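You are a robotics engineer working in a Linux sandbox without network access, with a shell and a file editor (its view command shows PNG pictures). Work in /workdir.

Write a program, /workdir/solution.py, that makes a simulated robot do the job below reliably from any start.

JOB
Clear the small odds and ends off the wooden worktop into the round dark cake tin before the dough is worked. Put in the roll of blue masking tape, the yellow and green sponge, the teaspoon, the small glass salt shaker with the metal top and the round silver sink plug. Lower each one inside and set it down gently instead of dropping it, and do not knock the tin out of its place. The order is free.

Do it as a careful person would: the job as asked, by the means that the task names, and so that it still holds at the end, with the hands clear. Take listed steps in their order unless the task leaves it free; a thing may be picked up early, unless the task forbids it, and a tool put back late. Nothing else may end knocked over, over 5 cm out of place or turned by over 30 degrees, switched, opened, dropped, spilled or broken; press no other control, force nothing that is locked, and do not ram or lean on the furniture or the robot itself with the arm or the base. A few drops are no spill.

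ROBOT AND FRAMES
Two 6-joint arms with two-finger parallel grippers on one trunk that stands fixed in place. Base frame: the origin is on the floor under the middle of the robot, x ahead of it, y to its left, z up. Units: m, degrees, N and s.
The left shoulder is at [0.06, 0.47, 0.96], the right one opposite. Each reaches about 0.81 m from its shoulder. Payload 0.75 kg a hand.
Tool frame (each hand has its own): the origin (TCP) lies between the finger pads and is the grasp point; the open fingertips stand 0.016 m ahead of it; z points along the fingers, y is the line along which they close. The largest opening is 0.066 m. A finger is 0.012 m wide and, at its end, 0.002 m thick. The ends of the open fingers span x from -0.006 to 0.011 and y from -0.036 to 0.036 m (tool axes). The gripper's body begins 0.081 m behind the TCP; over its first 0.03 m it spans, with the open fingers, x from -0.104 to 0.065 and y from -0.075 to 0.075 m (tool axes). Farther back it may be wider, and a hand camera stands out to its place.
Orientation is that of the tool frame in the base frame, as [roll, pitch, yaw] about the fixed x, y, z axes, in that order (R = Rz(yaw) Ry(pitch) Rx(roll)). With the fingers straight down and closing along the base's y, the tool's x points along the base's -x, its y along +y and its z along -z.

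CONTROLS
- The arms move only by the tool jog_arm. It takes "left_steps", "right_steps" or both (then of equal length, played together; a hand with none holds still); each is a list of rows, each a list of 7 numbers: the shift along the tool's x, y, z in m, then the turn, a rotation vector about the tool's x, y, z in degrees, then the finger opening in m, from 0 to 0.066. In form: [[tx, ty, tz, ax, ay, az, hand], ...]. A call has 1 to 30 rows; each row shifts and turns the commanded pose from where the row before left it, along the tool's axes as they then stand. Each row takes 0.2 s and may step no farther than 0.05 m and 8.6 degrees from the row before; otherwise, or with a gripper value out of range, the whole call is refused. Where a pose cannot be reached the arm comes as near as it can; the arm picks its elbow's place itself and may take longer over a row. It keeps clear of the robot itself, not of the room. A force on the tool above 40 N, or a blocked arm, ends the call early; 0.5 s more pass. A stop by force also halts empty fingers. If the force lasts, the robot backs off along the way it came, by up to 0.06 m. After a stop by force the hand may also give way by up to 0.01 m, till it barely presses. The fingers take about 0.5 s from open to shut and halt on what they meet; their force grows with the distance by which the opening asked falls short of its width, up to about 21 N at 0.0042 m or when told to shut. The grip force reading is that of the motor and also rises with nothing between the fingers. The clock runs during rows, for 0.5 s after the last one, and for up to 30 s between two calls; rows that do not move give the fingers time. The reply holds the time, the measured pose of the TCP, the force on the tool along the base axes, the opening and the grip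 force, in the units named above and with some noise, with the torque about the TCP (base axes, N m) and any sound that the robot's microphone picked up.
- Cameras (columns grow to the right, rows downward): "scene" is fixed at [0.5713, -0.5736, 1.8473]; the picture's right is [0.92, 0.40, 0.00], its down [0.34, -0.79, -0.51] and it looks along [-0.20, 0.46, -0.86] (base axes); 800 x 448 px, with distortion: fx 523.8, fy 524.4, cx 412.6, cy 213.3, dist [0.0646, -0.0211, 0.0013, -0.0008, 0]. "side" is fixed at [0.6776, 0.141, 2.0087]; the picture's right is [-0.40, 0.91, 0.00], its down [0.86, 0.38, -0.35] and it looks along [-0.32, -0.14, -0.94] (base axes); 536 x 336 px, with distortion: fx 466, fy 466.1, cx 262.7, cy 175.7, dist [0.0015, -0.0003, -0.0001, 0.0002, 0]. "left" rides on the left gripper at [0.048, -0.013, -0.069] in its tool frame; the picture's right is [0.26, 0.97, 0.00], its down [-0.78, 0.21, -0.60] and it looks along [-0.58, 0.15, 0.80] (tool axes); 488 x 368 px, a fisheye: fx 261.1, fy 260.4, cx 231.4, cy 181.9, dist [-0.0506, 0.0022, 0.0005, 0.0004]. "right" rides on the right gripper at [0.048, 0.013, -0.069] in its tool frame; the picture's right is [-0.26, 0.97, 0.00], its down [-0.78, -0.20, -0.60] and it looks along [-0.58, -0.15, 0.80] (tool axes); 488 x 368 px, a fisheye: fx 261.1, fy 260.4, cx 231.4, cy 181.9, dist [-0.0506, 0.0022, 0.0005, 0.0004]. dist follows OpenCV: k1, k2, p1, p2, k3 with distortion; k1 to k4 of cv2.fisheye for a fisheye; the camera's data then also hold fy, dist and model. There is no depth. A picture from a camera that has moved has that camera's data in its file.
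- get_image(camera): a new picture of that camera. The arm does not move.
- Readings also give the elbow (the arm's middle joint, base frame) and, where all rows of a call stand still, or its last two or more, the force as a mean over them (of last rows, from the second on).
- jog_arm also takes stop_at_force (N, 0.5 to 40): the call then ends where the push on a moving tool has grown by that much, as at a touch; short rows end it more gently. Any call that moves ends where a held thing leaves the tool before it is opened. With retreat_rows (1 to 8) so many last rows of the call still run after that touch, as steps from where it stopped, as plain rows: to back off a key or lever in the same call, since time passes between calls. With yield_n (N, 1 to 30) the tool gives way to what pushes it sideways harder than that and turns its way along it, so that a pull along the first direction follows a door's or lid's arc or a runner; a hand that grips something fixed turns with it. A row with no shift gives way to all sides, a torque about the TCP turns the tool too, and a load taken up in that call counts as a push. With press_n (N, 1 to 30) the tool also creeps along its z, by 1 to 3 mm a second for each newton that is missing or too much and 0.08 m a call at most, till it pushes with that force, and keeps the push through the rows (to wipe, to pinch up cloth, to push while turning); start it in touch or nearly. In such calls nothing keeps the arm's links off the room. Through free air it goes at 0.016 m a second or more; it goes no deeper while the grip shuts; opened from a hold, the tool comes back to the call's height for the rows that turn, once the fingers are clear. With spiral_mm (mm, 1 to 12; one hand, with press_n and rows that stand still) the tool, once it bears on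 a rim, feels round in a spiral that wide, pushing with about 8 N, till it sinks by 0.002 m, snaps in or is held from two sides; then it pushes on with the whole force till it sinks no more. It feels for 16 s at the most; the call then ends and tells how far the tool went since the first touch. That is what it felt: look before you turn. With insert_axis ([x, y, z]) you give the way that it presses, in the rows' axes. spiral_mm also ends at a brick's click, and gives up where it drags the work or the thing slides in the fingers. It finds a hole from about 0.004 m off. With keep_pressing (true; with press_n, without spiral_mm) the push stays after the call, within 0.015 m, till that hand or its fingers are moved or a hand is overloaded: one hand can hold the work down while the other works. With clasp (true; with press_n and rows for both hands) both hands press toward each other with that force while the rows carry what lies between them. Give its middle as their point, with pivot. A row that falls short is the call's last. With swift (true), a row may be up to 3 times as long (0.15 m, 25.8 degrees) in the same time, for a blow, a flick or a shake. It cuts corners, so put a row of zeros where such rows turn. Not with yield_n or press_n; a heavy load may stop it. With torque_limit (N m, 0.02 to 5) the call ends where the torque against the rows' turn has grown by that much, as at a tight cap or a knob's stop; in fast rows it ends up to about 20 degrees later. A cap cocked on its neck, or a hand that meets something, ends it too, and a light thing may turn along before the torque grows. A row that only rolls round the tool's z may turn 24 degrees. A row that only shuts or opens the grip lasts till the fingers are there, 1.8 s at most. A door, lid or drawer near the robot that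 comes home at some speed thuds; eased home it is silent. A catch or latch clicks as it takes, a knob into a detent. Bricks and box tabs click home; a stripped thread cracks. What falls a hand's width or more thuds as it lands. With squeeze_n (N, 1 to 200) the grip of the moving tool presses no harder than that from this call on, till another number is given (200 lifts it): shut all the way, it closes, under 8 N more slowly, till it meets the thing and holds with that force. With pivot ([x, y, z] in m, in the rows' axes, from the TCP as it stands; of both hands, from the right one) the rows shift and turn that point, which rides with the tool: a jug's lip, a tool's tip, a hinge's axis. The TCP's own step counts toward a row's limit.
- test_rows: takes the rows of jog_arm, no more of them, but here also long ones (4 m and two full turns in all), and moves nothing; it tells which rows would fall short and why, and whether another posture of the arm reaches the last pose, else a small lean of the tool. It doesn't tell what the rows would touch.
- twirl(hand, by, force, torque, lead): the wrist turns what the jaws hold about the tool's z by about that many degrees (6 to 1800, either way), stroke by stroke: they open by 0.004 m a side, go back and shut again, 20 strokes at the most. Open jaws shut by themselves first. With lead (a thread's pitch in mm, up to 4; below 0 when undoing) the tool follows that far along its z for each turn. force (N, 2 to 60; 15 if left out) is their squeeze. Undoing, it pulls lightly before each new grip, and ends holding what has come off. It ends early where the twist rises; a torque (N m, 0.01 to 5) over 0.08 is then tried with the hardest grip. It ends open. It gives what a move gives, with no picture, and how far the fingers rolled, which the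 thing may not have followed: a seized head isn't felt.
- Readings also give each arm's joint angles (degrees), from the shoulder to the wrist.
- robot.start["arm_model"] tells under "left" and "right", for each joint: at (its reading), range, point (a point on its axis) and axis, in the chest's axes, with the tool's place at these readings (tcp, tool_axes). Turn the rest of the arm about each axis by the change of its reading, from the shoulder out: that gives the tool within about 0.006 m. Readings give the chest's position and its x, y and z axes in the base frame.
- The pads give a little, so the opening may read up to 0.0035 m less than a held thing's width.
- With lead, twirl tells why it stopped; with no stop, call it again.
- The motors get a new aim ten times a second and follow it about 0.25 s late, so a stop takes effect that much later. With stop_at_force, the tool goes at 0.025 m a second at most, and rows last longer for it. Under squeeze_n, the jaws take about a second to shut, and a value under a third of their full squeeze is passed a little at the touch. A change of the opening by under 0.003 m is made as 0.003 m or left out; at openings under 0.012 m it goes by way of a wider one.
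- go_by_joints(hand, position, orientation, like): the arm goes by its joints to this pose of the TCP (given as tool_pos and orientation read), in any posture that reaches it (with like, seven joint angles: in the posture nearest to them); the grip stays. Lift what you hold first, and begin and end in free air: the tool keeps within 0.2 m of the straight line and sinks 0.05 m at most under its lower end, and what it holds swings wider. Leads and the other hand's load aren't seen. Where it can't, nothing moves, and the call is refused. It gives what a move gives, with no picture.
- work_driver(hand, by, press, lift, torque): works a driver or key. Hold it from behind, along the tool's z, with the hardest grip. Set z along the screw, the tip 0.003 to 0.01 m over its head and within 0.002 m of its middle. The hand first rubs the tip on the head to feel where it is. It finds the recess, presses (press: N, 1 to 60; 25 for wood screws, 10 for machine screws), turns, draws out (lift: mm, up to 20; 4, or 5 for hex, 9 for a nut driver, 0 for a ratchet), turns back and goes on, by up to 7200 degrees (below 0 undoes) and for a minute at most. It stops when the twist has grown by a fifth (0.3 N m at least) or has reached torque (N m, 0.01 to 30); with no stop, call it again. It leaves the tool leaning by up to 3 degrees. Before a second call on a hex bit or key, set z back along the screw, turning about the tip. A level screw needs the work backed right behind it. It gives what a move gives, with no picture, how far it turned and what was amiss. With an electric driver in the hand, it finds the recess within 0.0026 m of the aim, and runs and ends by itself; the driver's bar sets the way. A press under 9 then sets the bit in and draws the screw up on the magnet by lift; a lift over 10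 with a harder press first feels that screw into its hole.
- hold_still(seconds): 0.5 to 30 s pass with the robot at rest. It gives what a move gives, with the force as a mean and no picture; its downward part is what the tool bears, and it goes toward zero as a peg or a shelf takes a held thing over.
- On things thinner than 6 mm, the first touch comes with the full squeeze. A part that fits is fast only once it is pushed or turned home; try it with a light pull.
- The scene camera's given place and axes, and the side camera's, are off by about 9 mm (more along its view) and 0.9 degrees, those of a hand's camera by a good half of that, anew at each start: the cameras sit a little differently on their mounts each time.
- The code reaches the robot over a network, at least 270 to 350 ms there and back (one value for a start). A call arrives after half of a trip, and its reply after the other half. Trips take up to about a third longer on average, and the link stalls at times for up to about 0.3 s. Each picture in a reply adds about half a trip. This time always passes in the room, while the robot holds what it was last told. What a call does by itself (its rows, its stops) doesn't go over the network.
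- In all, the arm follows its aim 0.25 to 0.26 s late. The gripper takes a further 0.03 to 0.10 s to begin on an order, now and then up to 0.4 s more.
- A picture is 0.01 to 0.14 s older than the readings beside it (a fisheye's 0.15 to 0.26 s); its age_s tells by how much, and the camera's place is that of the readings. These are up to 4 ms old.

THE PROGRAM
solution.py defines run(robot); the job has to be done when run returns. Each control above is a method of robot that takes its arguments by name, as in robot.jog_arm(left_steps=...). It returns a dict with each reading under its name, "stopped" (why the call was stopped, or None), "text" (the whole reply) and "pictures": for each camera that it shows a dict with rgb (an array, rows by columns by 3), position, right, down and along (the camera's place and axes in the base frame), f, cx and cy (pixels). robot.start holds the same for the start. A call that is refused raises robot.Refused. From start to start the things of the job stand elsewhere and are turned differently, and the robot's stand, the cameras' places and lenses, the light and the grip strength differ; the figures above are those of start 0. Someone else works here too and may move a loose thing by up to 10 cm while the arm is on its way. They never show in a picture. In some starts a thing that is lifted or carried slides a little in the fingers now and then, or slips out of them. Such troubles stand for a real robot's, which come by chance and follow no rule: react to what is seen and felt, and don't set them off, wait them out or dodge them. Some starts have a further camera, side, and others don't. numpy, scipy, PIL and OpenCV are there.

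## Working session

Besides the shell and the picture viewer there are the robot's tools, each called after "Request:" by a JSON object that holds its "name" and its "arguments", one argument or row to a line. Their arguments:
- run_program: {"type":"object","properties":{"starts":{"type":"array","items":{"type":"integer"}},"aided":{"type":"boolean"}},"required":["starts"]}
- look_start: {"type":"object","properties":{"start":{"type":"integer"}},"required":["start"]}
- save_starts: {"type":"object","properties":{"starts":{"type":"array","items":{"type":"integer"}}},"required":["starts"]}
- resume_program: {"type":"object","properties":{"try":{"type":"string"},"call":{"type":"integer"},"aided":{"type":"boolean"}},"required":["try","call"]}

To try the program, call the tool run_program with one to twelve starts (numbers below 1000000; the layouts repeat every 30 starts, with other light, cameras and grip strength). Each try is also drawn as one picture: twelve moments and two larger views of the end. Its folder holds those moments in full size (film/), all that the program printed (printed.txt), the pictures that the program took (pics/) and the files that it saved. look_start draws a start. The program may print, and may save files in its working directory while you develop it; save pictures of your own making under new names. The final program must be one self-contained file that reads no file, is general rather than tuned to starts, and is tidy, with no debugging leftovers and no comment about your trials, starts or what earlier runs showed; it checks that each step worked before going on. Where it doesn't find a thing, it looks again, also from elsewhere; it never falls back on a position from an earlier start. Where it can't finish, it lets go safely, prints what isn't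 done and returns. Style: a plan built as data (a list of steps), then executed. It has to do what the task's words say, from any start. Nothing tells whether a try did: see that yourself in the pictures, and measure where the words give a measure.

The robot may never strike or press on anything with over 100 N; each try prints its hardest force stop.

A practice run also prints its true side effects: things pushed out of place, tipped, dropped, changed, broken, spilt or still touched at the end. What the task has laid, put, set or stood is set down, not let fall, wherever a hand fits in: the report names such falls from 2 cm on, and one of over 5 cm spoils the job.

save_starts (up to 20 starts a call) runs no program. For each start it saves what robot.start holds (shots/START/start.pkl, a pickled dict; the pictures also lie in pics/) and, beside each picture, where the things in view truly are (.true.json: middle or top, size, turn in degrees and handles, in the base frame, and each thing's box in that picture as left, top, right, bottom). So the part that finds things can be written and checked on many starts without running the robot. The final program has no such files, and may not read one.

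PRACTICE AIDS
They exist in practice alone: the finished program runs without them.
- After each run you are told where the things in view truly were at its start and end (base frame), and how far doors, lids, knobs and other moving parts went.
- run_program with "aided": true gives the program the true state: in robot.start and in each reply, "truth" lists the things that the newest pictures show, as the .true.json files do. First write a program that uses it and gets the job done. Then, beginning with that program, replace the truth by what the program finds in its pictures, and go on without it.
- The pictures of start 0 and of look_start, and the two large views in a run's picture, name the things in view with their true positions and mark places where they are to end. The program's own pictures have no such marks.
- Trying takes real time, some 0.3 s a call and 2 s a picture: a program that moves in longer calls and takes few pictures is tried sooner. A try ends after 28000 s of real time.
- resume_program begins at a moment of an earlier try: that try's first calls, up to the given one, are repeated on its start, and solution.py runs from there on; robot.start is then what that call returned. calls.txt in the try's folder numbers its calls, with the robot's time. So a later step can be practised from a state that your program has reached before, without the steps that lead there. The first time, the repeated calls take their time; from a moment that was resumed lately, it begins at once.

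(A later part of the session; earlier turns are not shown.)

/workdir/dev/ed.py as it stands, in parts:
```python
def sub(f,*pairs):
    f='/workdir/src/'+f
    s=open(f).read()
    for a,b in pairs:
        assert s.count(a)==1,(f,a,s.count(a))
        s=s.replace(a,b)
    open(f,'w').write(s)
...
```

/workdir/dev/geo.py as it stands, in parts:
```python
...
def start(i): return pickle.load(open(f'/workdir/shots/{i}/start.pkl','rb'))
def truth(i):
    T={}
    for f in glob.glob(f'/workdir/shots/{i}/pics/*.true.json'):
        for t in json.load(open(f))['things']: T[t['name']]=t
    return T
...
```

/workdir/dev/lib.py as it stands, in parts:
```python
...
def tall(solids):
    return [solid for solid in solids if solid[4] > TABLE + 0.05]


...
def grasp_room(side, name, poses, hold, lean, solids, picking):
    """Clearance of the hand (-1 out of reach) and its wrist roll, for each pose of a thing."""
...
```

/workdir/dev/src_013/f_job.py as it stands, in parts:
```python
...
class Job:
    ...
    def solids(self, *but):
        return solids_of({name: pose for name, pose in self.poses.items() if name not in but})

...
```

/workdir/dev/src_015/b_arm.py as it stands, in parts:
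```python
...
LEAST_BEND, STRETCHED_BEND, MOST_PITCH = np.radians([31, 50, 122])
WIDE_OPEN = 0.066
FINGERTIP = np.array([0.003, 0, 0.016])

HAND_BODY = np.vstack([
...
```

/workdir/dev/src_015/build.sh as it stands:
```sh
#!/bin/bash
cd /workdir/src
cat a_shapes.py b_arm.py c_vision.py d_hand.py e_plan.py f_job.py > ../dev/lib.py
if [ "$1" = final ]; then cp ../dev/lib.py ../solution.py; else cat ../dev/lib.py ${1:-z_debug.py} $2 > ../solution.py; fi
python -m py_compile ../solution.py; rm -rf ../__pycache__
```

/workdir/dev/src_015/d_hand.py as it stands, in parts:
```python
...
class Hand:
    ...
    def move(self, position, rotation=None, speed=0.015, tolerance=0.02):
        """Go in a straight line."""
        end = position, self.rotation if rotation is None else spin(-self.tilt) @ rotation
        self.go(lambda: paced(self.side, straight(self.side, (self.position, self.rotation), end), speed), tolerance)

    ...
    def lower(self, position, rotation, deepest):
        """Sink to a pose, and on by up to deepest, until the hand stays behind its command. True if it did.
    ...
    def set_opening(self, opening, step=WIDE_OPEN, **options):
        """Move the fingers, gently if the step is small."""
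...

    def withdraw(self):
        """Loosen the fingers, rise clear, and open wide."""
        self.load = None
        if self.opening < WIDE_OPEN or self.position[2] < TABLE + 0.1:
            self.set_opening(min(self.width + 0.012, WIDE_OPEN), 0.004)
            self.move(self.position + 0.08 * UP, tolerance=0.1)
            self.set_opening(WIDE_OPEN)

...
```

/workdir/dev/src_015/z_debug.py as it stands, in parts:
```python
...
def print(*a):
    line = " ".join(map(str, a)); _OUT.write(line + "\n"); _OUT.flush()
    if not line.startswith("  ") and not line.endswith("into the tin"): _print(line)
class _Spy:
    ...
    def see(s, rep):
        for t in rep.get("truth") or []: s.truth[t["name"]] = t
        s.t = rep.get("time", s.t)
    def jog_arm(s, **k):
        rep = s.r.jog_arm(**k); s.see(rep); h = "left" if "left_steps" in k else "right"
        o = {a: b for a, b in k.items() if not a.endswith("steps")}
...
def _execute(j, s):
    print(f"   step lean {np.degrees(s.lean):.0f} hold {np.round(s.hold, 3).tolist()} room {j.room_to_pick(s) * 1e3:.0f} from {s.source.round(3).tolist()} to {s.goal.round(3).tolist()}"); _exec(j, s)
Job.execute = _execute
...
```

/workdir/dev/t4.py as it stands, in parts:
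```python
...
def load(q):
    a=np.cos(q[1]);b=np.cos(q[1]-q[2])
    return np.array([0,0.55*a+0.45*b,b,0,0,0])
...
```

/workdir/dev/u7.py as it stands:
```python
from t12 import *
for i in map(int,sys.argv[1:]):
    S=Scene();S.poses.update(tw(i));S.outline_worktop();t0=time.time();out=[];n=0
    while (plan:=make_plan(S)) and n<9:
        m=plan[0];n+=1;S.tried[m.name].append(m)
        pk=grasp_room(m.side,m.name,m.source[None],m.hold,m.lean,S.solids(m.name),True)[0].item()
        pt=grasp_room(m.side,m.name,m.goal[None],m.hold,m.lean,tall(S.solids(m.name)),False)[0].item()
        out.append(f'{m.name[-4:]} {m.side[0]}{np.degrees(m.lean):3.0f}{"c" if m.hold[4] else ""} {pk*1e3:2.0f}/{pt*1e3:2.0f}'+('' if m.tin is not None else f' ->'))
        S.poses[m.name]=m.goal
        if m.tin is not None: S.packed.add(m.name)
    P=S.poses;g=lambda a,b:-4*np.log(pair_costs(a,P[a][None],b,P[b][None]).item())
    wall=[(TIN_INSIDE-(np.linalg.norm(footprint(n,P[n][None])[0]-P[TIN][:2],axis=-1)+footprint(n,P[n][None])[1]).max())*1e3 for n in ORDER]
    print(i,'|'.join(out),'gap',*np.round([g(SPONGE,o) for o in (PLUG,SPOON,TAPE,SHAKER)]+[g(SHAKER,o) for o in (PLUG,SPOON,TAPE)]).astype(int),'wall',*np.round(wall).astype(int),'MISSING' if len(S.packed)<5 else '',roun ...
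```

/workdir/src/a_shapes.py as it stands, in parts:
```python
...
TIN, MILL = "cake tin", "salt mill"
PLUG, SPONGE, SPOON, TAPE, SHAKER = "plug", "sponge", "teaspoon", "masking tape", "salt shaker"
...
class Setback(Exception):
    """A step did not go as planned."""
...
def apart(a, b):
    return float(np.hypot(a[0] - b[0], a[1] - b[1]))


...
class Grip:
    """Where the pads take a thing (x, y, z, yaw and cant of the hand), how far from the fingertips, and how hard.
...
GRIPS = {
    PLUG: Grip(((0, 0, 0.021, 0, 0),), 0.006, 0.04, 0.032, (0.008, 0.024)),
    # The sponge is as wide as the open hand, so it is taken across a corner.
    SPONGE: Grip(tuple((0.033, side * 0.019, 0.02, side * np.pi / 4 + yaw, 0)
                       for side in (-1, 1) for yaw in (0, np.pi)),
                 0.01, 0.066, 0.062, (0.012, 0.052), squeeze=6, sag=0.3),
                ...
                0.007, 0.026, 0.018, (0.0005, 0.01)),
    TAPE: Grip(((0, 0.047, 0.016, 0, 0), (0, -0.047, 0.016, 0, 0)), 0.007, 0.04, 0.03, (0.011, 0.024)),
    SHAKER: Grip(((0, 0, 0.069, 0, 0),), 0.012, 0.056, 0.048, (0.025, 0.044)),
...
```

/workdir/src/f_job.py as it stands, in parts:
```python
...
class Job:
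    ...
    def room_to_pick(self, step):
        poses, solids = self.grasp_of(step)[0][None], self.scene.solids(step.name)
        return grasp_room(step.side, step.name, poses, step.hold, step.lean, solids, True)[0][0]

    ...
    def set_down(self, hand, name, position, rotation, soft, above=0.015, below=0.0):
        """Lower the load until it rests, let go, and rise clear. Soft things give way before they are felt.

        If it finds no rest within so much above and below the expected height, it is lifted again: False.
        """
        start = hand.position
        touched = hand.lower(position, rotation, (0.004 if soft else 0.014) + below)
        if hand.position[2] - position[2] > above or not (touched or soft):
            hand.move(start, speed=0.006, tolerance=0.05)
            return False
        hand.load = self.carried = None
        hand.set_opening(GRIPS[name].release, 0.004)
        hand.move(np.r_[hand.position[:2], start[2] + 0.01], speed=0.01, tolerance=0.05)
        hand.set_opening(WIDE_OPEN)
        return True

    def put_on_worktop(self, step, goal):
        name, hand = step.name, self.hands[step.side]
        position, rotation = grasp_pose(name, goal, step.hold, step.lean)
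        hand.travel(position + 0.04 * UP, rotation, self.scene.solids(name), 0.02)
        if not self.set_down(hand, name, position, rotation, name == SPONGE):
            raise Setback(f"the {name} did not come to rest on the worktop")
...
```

View /workdir/runs/017_start101/film.png

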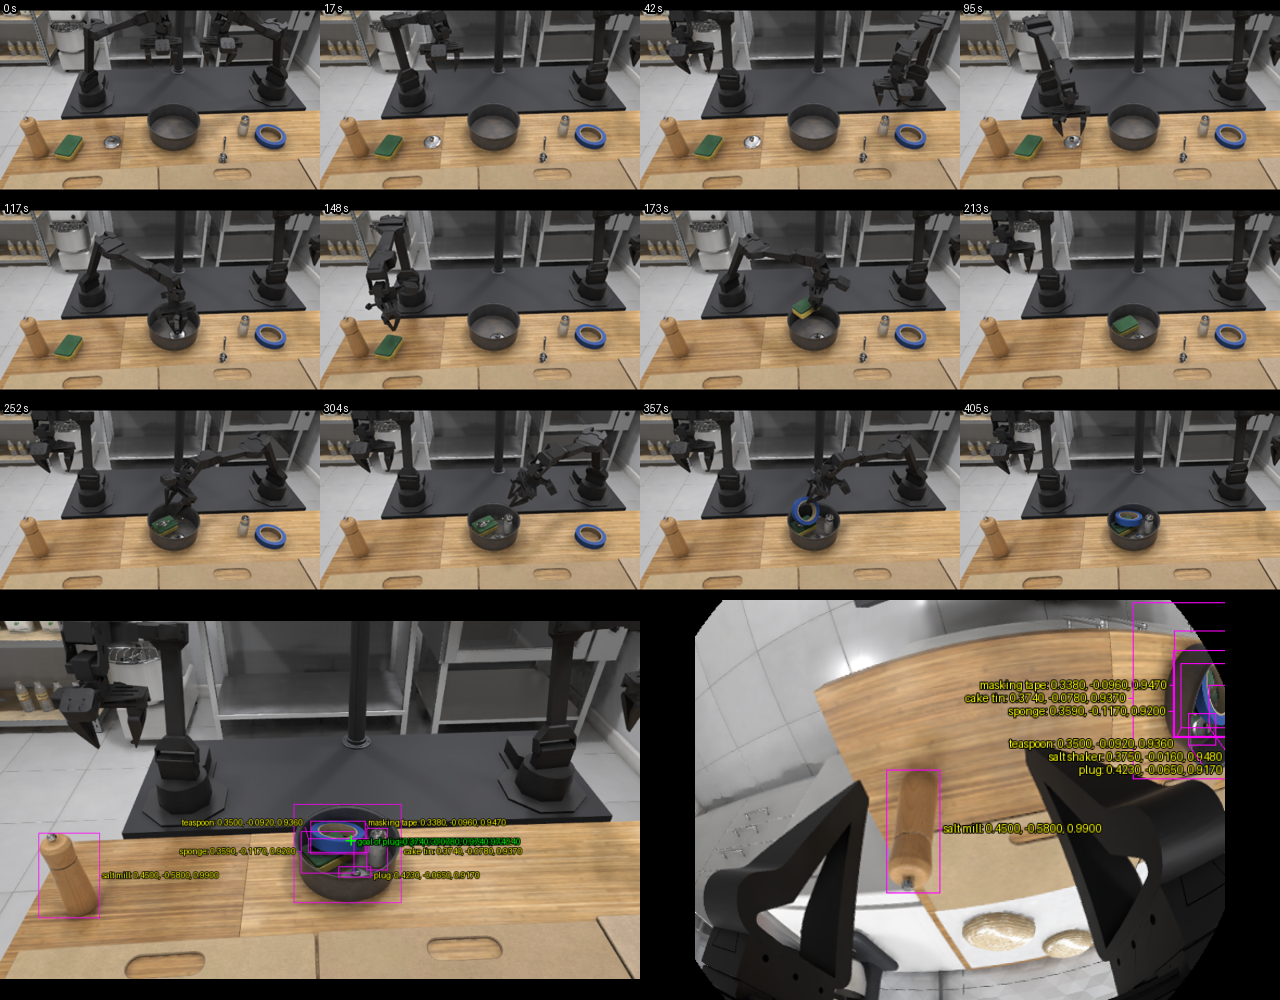

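```bash
cd /workdir/runs; ls 017_start101 017_start101/pics | head -20; ls 017_start101/pics | tail -24; tail -42 017_start101/calls.txt | cut -c1-200
```

```text
017_start101:
calls.txt
film
film.png
pics
printed.txt
solution.py

017_start101/pics:
000_left.json
000_left.png
000_right.json
000_right.png
000_scene.json
000_scene.png
000_side.json
000_side.png
002_left.json
002_left.png
004_left.json
159_left.json
159_left.png
162_left.json
162_left.png
174_left.json
174_left.png
176_left.json
176_left.png
178_left.json
178_left.png
180_left.json
180_left.png
183_right.json
183_right.png
185_right.json
185_right.png
187_right.json
187_right.png
189_right.json
189_right.png
190_scene.json
190_scene.png
191_side.json
191_side.png
123 321.3 s jog_arm
124 322.8 s jog_arm
125 324.7 s jog_arm
126 330.5 s jog_arm
127 330.9 s get_image
128 333.2 s jog_arm
129 333.5 s get_image
130 335.6 s jog_arm
131 335.9 s get_image
132 338.0 s jog_arm
133 338.3 s get_image
134 341.1 s jog_arm
135 341.4 s get_image
136 344.1 s jog_arm
137 346.2 s jog_arm
138 347.4 s jog_arm
139 348.7 s jog_arm
140 349.9 s jog_arm
141 351.4 s jog_arm
142 353.2 s jog_arm
143 356.5 s jog_arm
144 358.0 s jog_arm
145 363.3 s jog_arm
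146 363.6 s get_image
147 366.5 s jog_arm
148 366.9 s get_image
149 369.5 s jog_arm
150 369.9 s get_image
151 372.5 s jog_arm
152 372.9 s get_image
153 377.3 s jog_arm
154 377.6 s get_image
155 380.4 s jog_arm
156 380.8 s get_image
157 383.5 s jog_arm
158 383.9 s get_image
159 386.5 s jog_arm
160 386.9 s get_image
161 387.4 s get_image
162 388.0 s get_image
163 402.9 s jog_arm
164 405.1 s jog_arm
```

```bash
cd /workdir/runs/017_start101; ls pics/*.png | tail -19 | head -10; ls film; python - <<'EOF'
import cv2,glob,numpy as np
fs=sorted(glob.glob('pics/*_left.png'))[-10:-4]
ims=[cv2.imread(f) for f in fs]
for im,f in zip(ims,fs): cv2.putText(im,f,(5,15),0,.5,(0,255,0),1)
fl=sorted(glob.glob('film/*'))
print(fl)
a=cv2.imread(fl[-2]);print(a.shape)
cv2.imwrite('/workdir/v/a.png',np.vstack([np.hstack(ims[:3]),np.hstack(ims[3:6])]))
EOF
```

```text
pics/129_left.png
pics/131_left.png
pics/143_left.png
pics/145_left.png
pics/153_left.png
pics/155_left.png
pics/157_left.png
pics/159_left.png
pics/162_left.png
pics/174_left.png
00_0s.png
01_17s.png
02_42s.png
03_95s.png
04_117s.png
05_148s.png
06_173s.png
07_213s.png
08_252s.png
09_304s.png
10_357s.png
11_405s.png
['film/00_0s.png', 'film/01_17s.png', 'film/02_42s.png', 'film/03_95s.png', 'film/04_117s.png', 'film/05_148s.png', 'film/06_173s.png', 'film/07_213s.png', 'film/08_252s.png', 'film/09_304s.png', 'film/10_357s.png', 'film/11_405s.png']
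(400, 640, 3)
```

View /workdir/v/a.png

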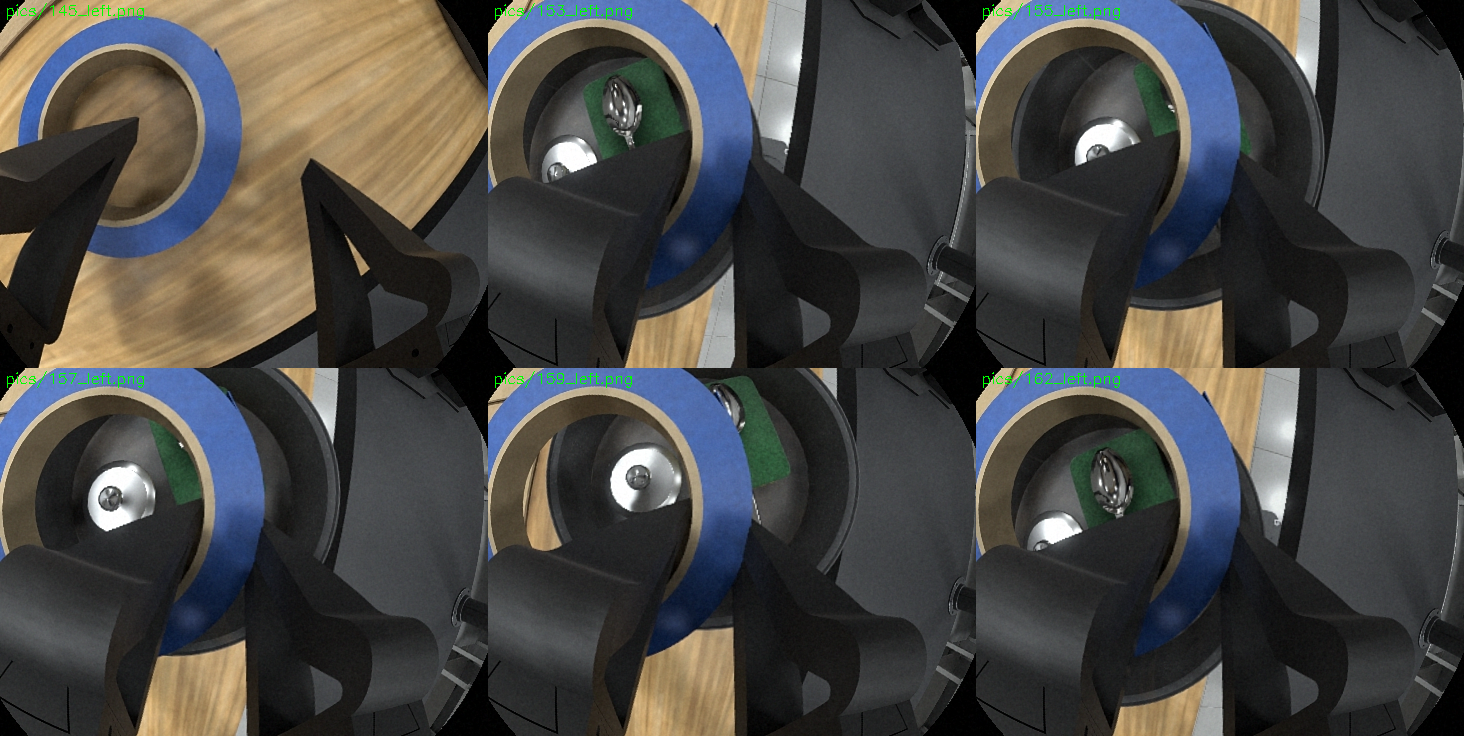

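```bash
cd /workdir/runs/017_start101; python - <<'EOF'
import cv2,numpy as np
a=cv2.imread('film/10_357s.png')[130:330,240:460];b=cv2.imread('film/11_405s.png')[130:330,240:460]
cv2.imwrite('/workdir/v/a.png',cv2.resize(np.hstack([a,b]),None,fx=3.2,fy=3.2,interpolation=cv2.INTER_CUBIC))
EOF
cd ..; for r in 016_start15 016_start32 016_start16 016_start39; do n=$(grep -n 'lowered' $r/full.txt | tail -1 | cut -d: -f1); echo $r; sed -n "$((n-3)),$((n+3))p" $r/full.txt | cut -c1-130; done
```

```text
016_start15
      [452s l 2r  [0.3992, -0.0121, 0.9639] w16.5 g26.0 F[2.3, -2.2, 6.4]  ]
      [454s l 2r  [0.4005, -0.0106, 0.9596] w16.5 g25.9 F[-10.5, 12.1, 1.3]  ]
      [455s l 2r  [0.3999, -0.0127, 0.9588] w16.4 g25.5 F[2.1, -0.3, 8.4]  ]
  lowered -1.6 True xy [ 0. -1.]
      [457s l 5r  [0.3981, -0.0138, 0.9533] w30.5 g0.1 F[3.4, -2.5, 4.7]  ]
      [460s l 12r  [0.3976, -0.014, 1.0285] w30.5 g0.1 F[-16.0, 18.0, -8.3]  ]
      [462s l 2r  [0.3973, -0.0143, 1.0288] w65.9 g0.1 F[-12.6, 13.7, -5.4]  ]
016_start32
      [452s l 2r  [0.3705, -0.0531, 0.9628] w16.9 g33.2 F[0.9, 1.3, 1.1]  ]
      [453s l 2r  [0.3694, -0.0547, 0.9594] w16.9 g32.7 F[2.7, -3.7, 6.9]  ]
      [454s l 2r  [0.371, -0.0539, 0.9565] w16.9 g33.1 F[0.8, -3.0, 6.1]  ]
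  lowered -5.1 False xy [1. 0.]
      [456s l 5r  [0.372, -0.0527, 0.9508] w30.2 g0.0 F[1.8, -4.3, 3.2]  ]
      [460s l 14r  [0.3706, -0.052, 1.0427] w30.2 g0.1 F[-12.7, 22.9, -9.5]  ]
      [461s l 2r  [0.3713, -0.0516, 1.0429] w65.9 g0.0 F[-10.6, 18.5, -6.8]  ]
016_start16
      [369s l 7r  [0.3073, -0.0156, 0.9723] w15.8 g33.1 F[2.2, -3.0, 4.7]  ]
      [370s l 2r  [0.3089, -0.0146, 0.969] w15.8 g33.1 F[10.0, -12.5, 2.8]  ]
      [371s l 2r  [0.3083, -0.0152, 0.9635] w15.8 g33.2 F[3.9, -4.3, 5.4]  ]
  lowered -3.3 False xy [ 0. -0.]
      [374s l 5r  [0.3072, -0.0159, 0.9621] w29.9 g0.0 F[2.6, -3.7, 4.7]  ]
      [377s l 11r  [0.3075, -0.0159, 1.0391] w29.9 g0.0 F[-13.5, 19.9, -9.2]  ]
      [378s l 2r  [0.3076, -0.016, 1.039] w65.9 g0.1 F[-0.2, 0.7, 1.7]  ]
016_start39
      [359s l 7r  [0.3592, 0.0002, 0.9712] w18.6 g32.7 F[0.9, -2.2, 6.1]  ]
      [361s l 2r  [0.3593, 0.0001, 0.9656] w18.6 g33.2 F[-4.6, 7.6, -0.2]  ]
      [362s l 2r  [0.359, -0.0004, 0.9643] w18.6 g33.1 F[1.5, -2.1, 6.0]  ]
  lowered +0.8 True xy [-0. -0.]
      [364s l 4r  [0.359, -0.0003, 0.9641] w30.4 g0.1 F[-0.5, 1.1, 0.7]  ]
      [367s l 11r  [0.3576, 0.0001, 1.0405] w30.4 g0.0 F[-7.5, 11.7, -7.9]  ]
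      [369s l 2r  [0.3578, -0.0, 1.041] w66.1 g0.1 F[-5.0, 10.4, -6.4]  ]
```

View /workdir/v/a.png

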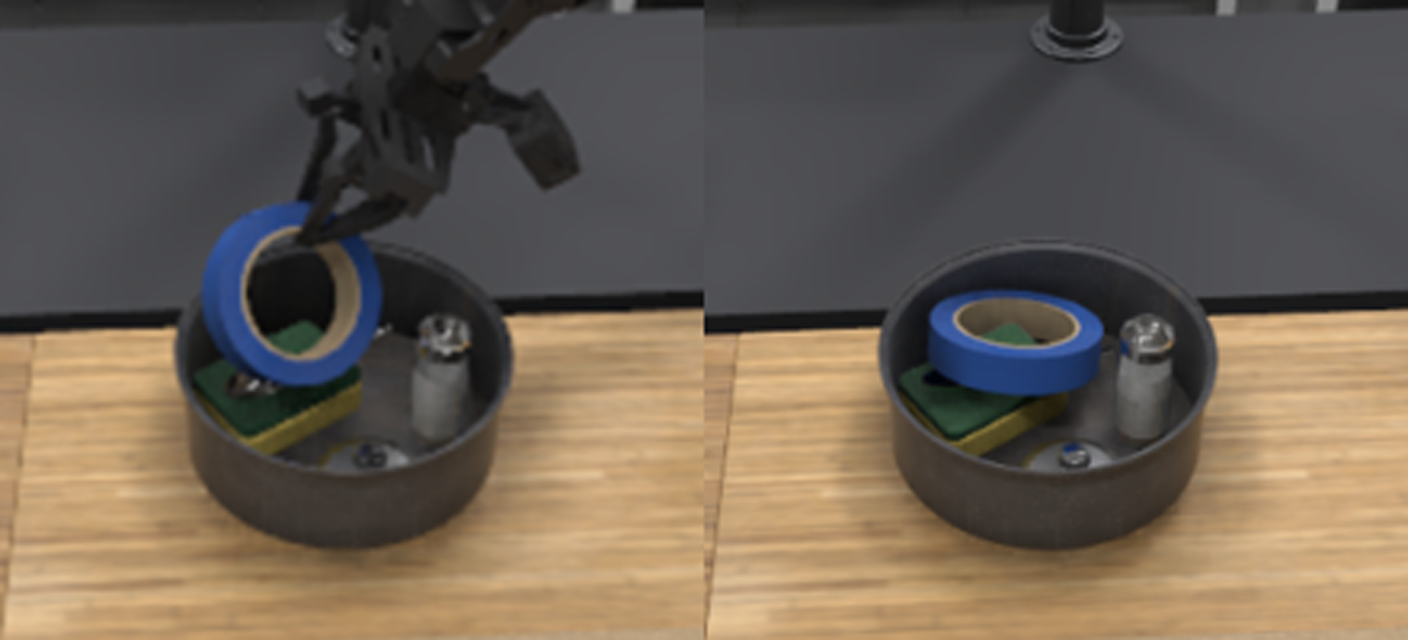

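View /workdir/runs/017_start104/film.png

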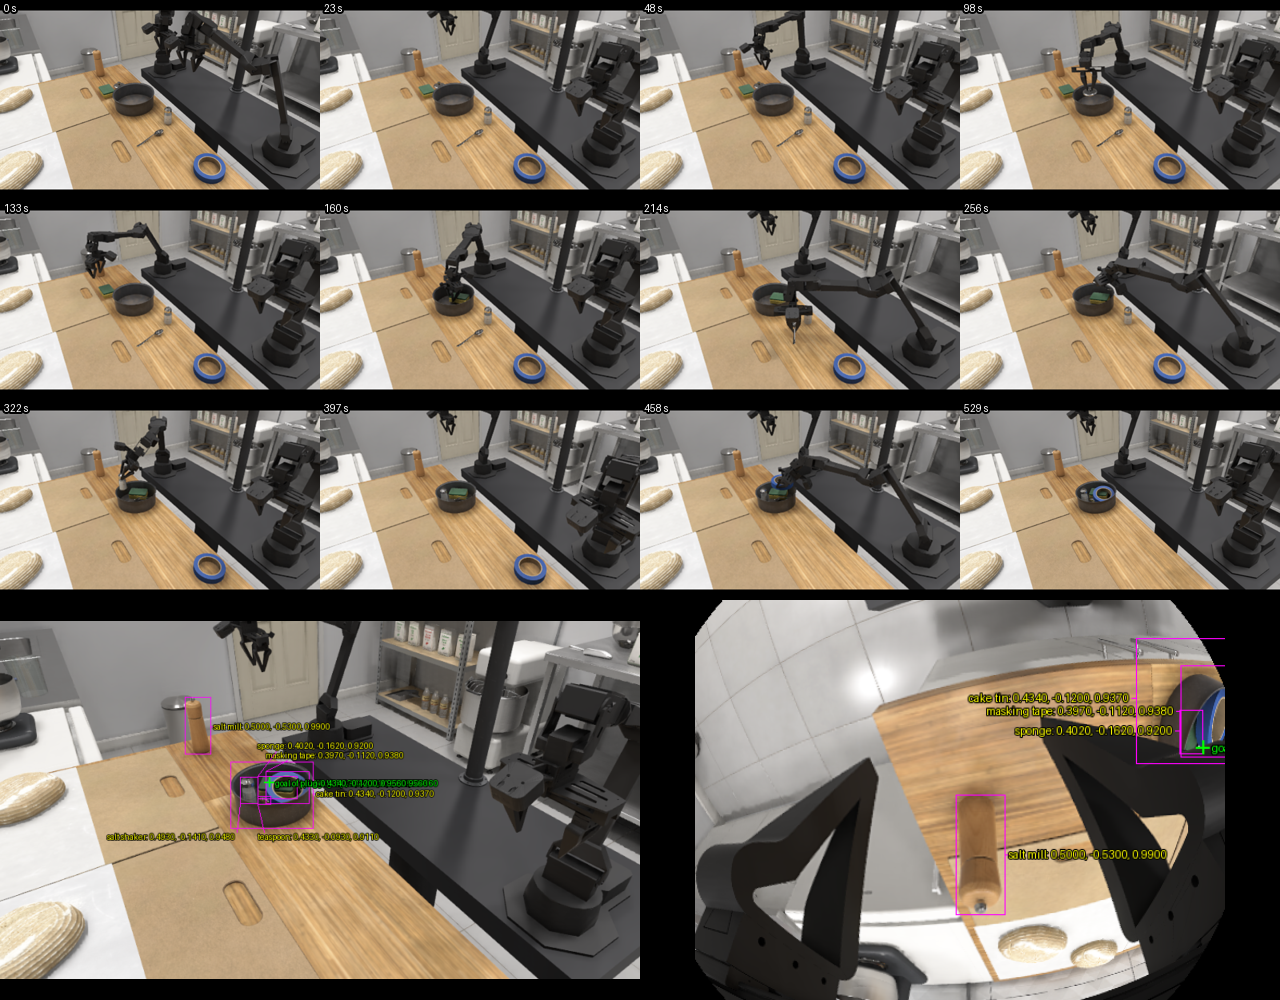

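```bash
cd /workdir/runs/017_start104; python - <<'EOF'
import cv2,glob,numpy as np,json
fs=[]
for f in sorted(glob.glob('pics/*_left.png')+glob.glob('pics/*_right.png')):
    j=json.load(open(f[:-3]+'json'));p=np.array(j['position'])
    if p[2]<1.17 and abs(p[1]+.1)<.22: fs.append(f)
print(len(fs))
ims=[cv2.resize(cv2.imread(f),None,fx=.7,fy=.7,interpolation=cv2.INTER_AREA) for f in fs]
for im,f in zip(ims,fs): cv2.putText(im,f[5:],(5,15),0,.5,(0,255,0),1)
ims=ims[-25:]
while len(ims)%5: ims.append(0*ims[0])
cv2.imwrite('/workdir/v/a.png',np.vstack([np.hstack(ims[i:i+5]) for i in range(0,len(ims),5)]))
EOF
```

```text
15
```

View /workdir/v/a.png

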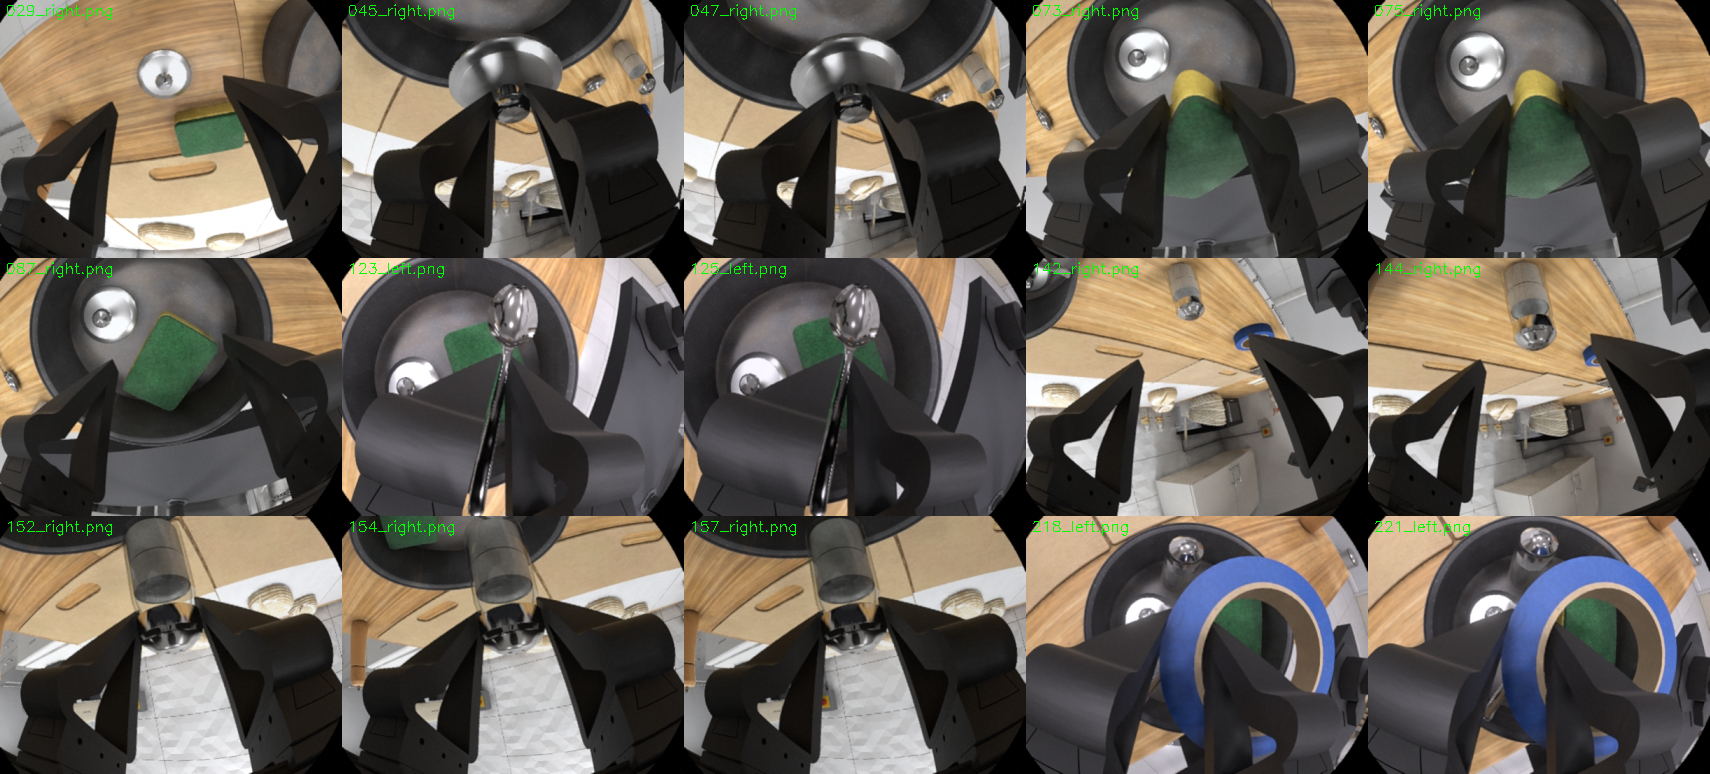

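```bash
cd /workdir/src; cat > /tmp/e3.py <<'EOF'
from ed import *
sub('a_shapes.py',
('''    TAPE: Grip(((0, 0.047, 0.016, 0, 0), (0, -0.047, 0.016, 0, 0)), 0.007, 0.04, 0.03, (0.011, 0.024)),''',
'''    # The fingers let go wider than the diagonal of the roll's wall, so that it cannot wedge between them.
    TAPE: Grip(((0, 0.047, 0.016, 0, 0), (0, -0.047, 0.016, 0, 0)), 0.007, 0.04, 0.039, (0.011, 0.024)),'''))
sub('f_job.py',
('''        hand.load = self.carried = None
        hand.set_opening(GRIPS[name].release, 0.004)
        hand.move(np.r_[hand.position[:2], start[2] + 0.01], speed=0.01, tolerance=0.05)
        hand.set_opening(WIDE_OPEN)
        return True
''','''        hand.load = self.carried = None
        rest = hand.position
        for wider in (0, 0.012, 0.024):
            hand.set_opening(min(GRIPS[name].release + wider, WIDE_OPEN), 0.004)
            hand.move(np.r_[hand.position[:2], start[2] + 0.01], speed=0.01, tolerance=0.05)
            if hand.is_empty():
                return True
            print(f"The {name} has come up with the hand, and is lowered again.")
            hand.lower(rest, rotation, 0.0)
        raise Setback(f"the {name} clings to the {hand.side} hand")
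'''))
sub('d_hand.py',
('''    def withdraw(self):''','''    def is_empty(self):
        """Feel between the fingers, and open them wide if nothing is there."""
        self.set_opening(0)
        if self.width < EMPTY_WIDTH:
            self.set_opening(WIDE_OPEN)
        return self.opening == WIDE_OPEN

    def withdraw(self):'''))
sub('b_arm.py',('''WIDE_OPEN = 0.066
''','''WIDE_OPEN = 0.066
EMPTY_WIDTH = 0.002
'''))
sub('z_debug.py',
('''        for t in rep.get("truth") or []: s.truth[t["name"]] = t
''','''        for t in rep.get("truth") or []:
            if t["name"] == TIN and TIN in s.truth and apart(t["centre"], s.truth[TIN]["centre"]) > 0.0015: print("   TIN MOVED", ((np.array(t["centre"]) - s.truth[TIN]["centre"]) * 1e3).round())
            s.truth[t["name"]] = t
'''),
('''room {j.room_to_pick(s) * 1e3:.0f} from''','''room {j.room_to_pick(s) * 1e3:.0f}/{grasp_room(s.side, s.name, s.goal[None], s.hold, s.lean, tall(j.scene.solids(s.name)), False)[0][0] * 1e3:.0f} from'''))
EOF
PYTHONPATH=../dev python /tmp/e3.py && ./build.sh; cd ../runs; grep -h -A0 ' w0\.[0-9] \| w-0\.[0-9] \| w1\.[0-9] ' 01[456]*/full.txt | grep -o ' w[-0-9.]* ' | sort | uniq -c; cd ../dev; (python u7.py 0 1 2 3 4 5 6 7 8 9 10 11 12 13 14 > /tmp/a.txt & python u7.py 15 16 17 18 19 20 21 22 23 24 25 26 27 28 29 > /tmp/b.txt; wait) ; cat /tmp/a.txt /tmp/b.txt
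```

```text
     33  w0.0 
Still running in the background as job /tmp/bash_jobs.1000/f49c4271a4ac (pid 6777).
```

```bash
cat /tmp/a.txt /tmp/b.txt
```

```text
0 plug r-10 56/41 ->|plug l 45 35/17|onge r-30 51/ 6|poon l-10 18/27 ->|poon l-30 42/23|aker l 45 43/12|tape l-30 49/17 gap 10 26 26 15 16 59 12 wall 7 13 16 19 10  46
1 plug r 25 72/20|onge r 10 57/13|poon l-30 37/22|aker l 50 39/17|tape l-20 45/19 gap 12 26 16 18 17 58 14 wall 10 16 20 16 12  35
2 plug r-15 64/29|onge r  0 79/19|poon l-30 20/19|aker l-20 47/16|tape l-30 49/14 gap 16 16 16 19 16 45 14 wall 13 12 19 17 10  49
3 plug r-15 61/21|onge r  5 72/15|poon l-35 31/14|aker l-10 92/35 ->|aker r-30 28/19|tape l-10 89/58 ->|tape r 30 25/13 gap 14 26 16 23 21 44 12 wall 13 13 19 14 14  40
4 plug r-20 78/ 9|onge r 20 34/10|poon l-30 24/19|aker l 50 33/12|tape l-25 43/25 gap 14 16 16 20 21 34 12 wall 13 10 21 14 14  31
5 plug r 30 48/15|onge r-15 14/ 9|poon l 25 24/20|aker l-35 32/14|tape l 15 78/23 gap 12 16 16 18 17 58 14 wall 10 16 18 16 12  34
6 plug r 20 50/22|onge r -5 44/15|poon l-35 24/18|aker r 35 20/18|tape l-30 33/21 gap 14 16 16 23 21 50 12 wall 13 13 19 14 14  33
7 plug r 25 57/15|onge r-15 53/10|poon l 15 25/20|aker l-35 61/18|tape l-15 37/24 gap 16 26 16 19 16 59 14 wall 13 12 19 17 10  38
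8 plug r-15 87/29|onge r -5 59/20|poon l-35 32/18|aker r 35 26/18|tape l-30 44/16 gap 12 26 16 17 12 56 15 wall 14 16 20 14 12  43
9 plug r 30 60/15|onge r-15 30/10|poon l 25 19/19|aker l-35 57/14|tape l 15 78/22 gap 12 16 16 18 17 58 14 wall 10 16 18 16 12  35
10 plug r-15 60/18|onge r  5 43/14|poon l-15c 15/35 ->|poon r 20 22/27|aker l-10 48/28 ->|aker r-30 36/19|tape l-40 25/15 gap 14 26 16 23 21 44 12 wall 13 13 19 14 14  52
11 plug r-15 65/29|onge r  0 40/19|poon l 30 17/17|aker l-30 44/13|tape l-35 38/10 gap 16 16 16 19 16 31 14 wall 13 12 18 17 10  43
12 plug r-15 75/28|onge r  0 44/19|poon l-40 20/14|aker l-30 68/13|tape l-35 38/10 gap 16 16 16 19 16 43 14 wall 13 12 18 17 10  31
13 plug r 20 47/22|onge r  5 35/19|poon l-30  9/21|aker l-20 73/14|tape l-30 49/16 gap 12 26 16 18 17 38 14 wall 10 16 19 16 12  36
14 plug r 25 49/25|onge r -5 32/16|poon l 10 29/10 ->|poon l-40 20/ 6|aker r 40 26/18|tape l-40 25/10 gap 12 26 16 17 12 48 15 wall 14 16 12 14 12  37
15 plug r 20 61/23|onge r  0 73/15|poon l 25 31/20|aker l 50 52/17|tape l-20 31/16 gap 14 26 16 23 21 44 12 wall 13 13 19 14 14  33
16 plug r-15 89/20|onge r  5 74/15|poon l 20 49/27|aker r 35 28/18|tape l-25 61/16 gap 14 26 16 23 21 44 12 wall 13 13 19 14 14  38
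17 plug r-15 63/29|onge r -5 28/15|poon l-20 48/23|aker l 45 34/17|tape l-25 61/19 gap 14 26 16 23 21 44 12 wall 13 13 19 14 14  43
18 plug r-15 26/29|onge r  0 80/15|poon r-40 12/14|aker l-10 51/24 ->|aker r-20 31/20|tape l-40 25/12 gap 14 16 16 23 21 62 12 wall 13 13 21 14 14  44
19 plug r-15 73/20|onge r  5 69/15|poon l-30 44/21|aker r-35 16/18|tape l-35 38/12 gap 14 16 16 23 21 50 12 wall 13 13 19 14 14  30
20 plug r-15 32/28|onge r  5 53/20|poon r 25  5/25|aker r 40 26/18|tape l-40 25/10 gap 12 26 16 17 12 56 15 wall 14 16 20 14 12  37
21 plug r 25 66/20|onge r-10 75/13|poon l-25 11/17|aker l 50 28/13|tape l-25 31/19 gap 12 16 16 18 17 57 14 wall 10 16 19 16 12  29
22 plug r-15 29/29|onge r -5 43/17|poon l-40 20/11|aker r-20 25/16|tape l-40 25/13 gap 15 16 12 19 18 50 17 wall 13 17 20 10 14  40
23 plug r 25 48/19|onge r-10 82/11|poon l-30 41/22|aker l 50 53/11|tape l-30 49/16 gap 12 16 16 18 17 57 14 wall 10 16 19 16 12  26
24 plug r 25 72/20|onge r-10 30/13|poon l-30 20/20|aker l 50 68/13|tape l-25 44/19 gap 12 26 16 18 17 61 14 wall 10 16 17 16 12  26
25 plug r-20 78/12|onge r 15 79/14|poon l-25 20/19|aker l 45 56/13|tape l-20 28/28 gap 14 26 16 20 21 44 12 wall 13 10 19 14 14  25
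26 plug r-15 53/29|onge r  0 40/15|poon l-15 23/28 ->|poon r-10 16/23|aker l-10 53/27 ->|aker r-20 30/20|tape l-40 25/10 gap 14 26 16 23 21 44 12 wall 13 13 19 14 14  59
27 plug r-10 36/33 ->|plug l 45 23/17|onge r-30 33/ 6|poon l-30 38/23|aker l 45 31/12|tape l 25 59/21 gap 10 26 26 15 16 59 12 wall 7 13 16 19 10  34
28 plug r 35 44/ 9|onge r-20 28/ 7|poon l-10 48/37|aker l-30 86/19|tape l  0 90/24 gap 12 26 16 17 26 56 15 wall 10 16 20 14 12  39
29 plug r-10 42/51 ->|plug l 25 14/25|onge r-20 57/ 7|poon l  5 43/32|aker l-25 75/16|tape l -5 88/18 gap 10 26 26 15 16 59 12 wall 14 17 19 13 12  54
```

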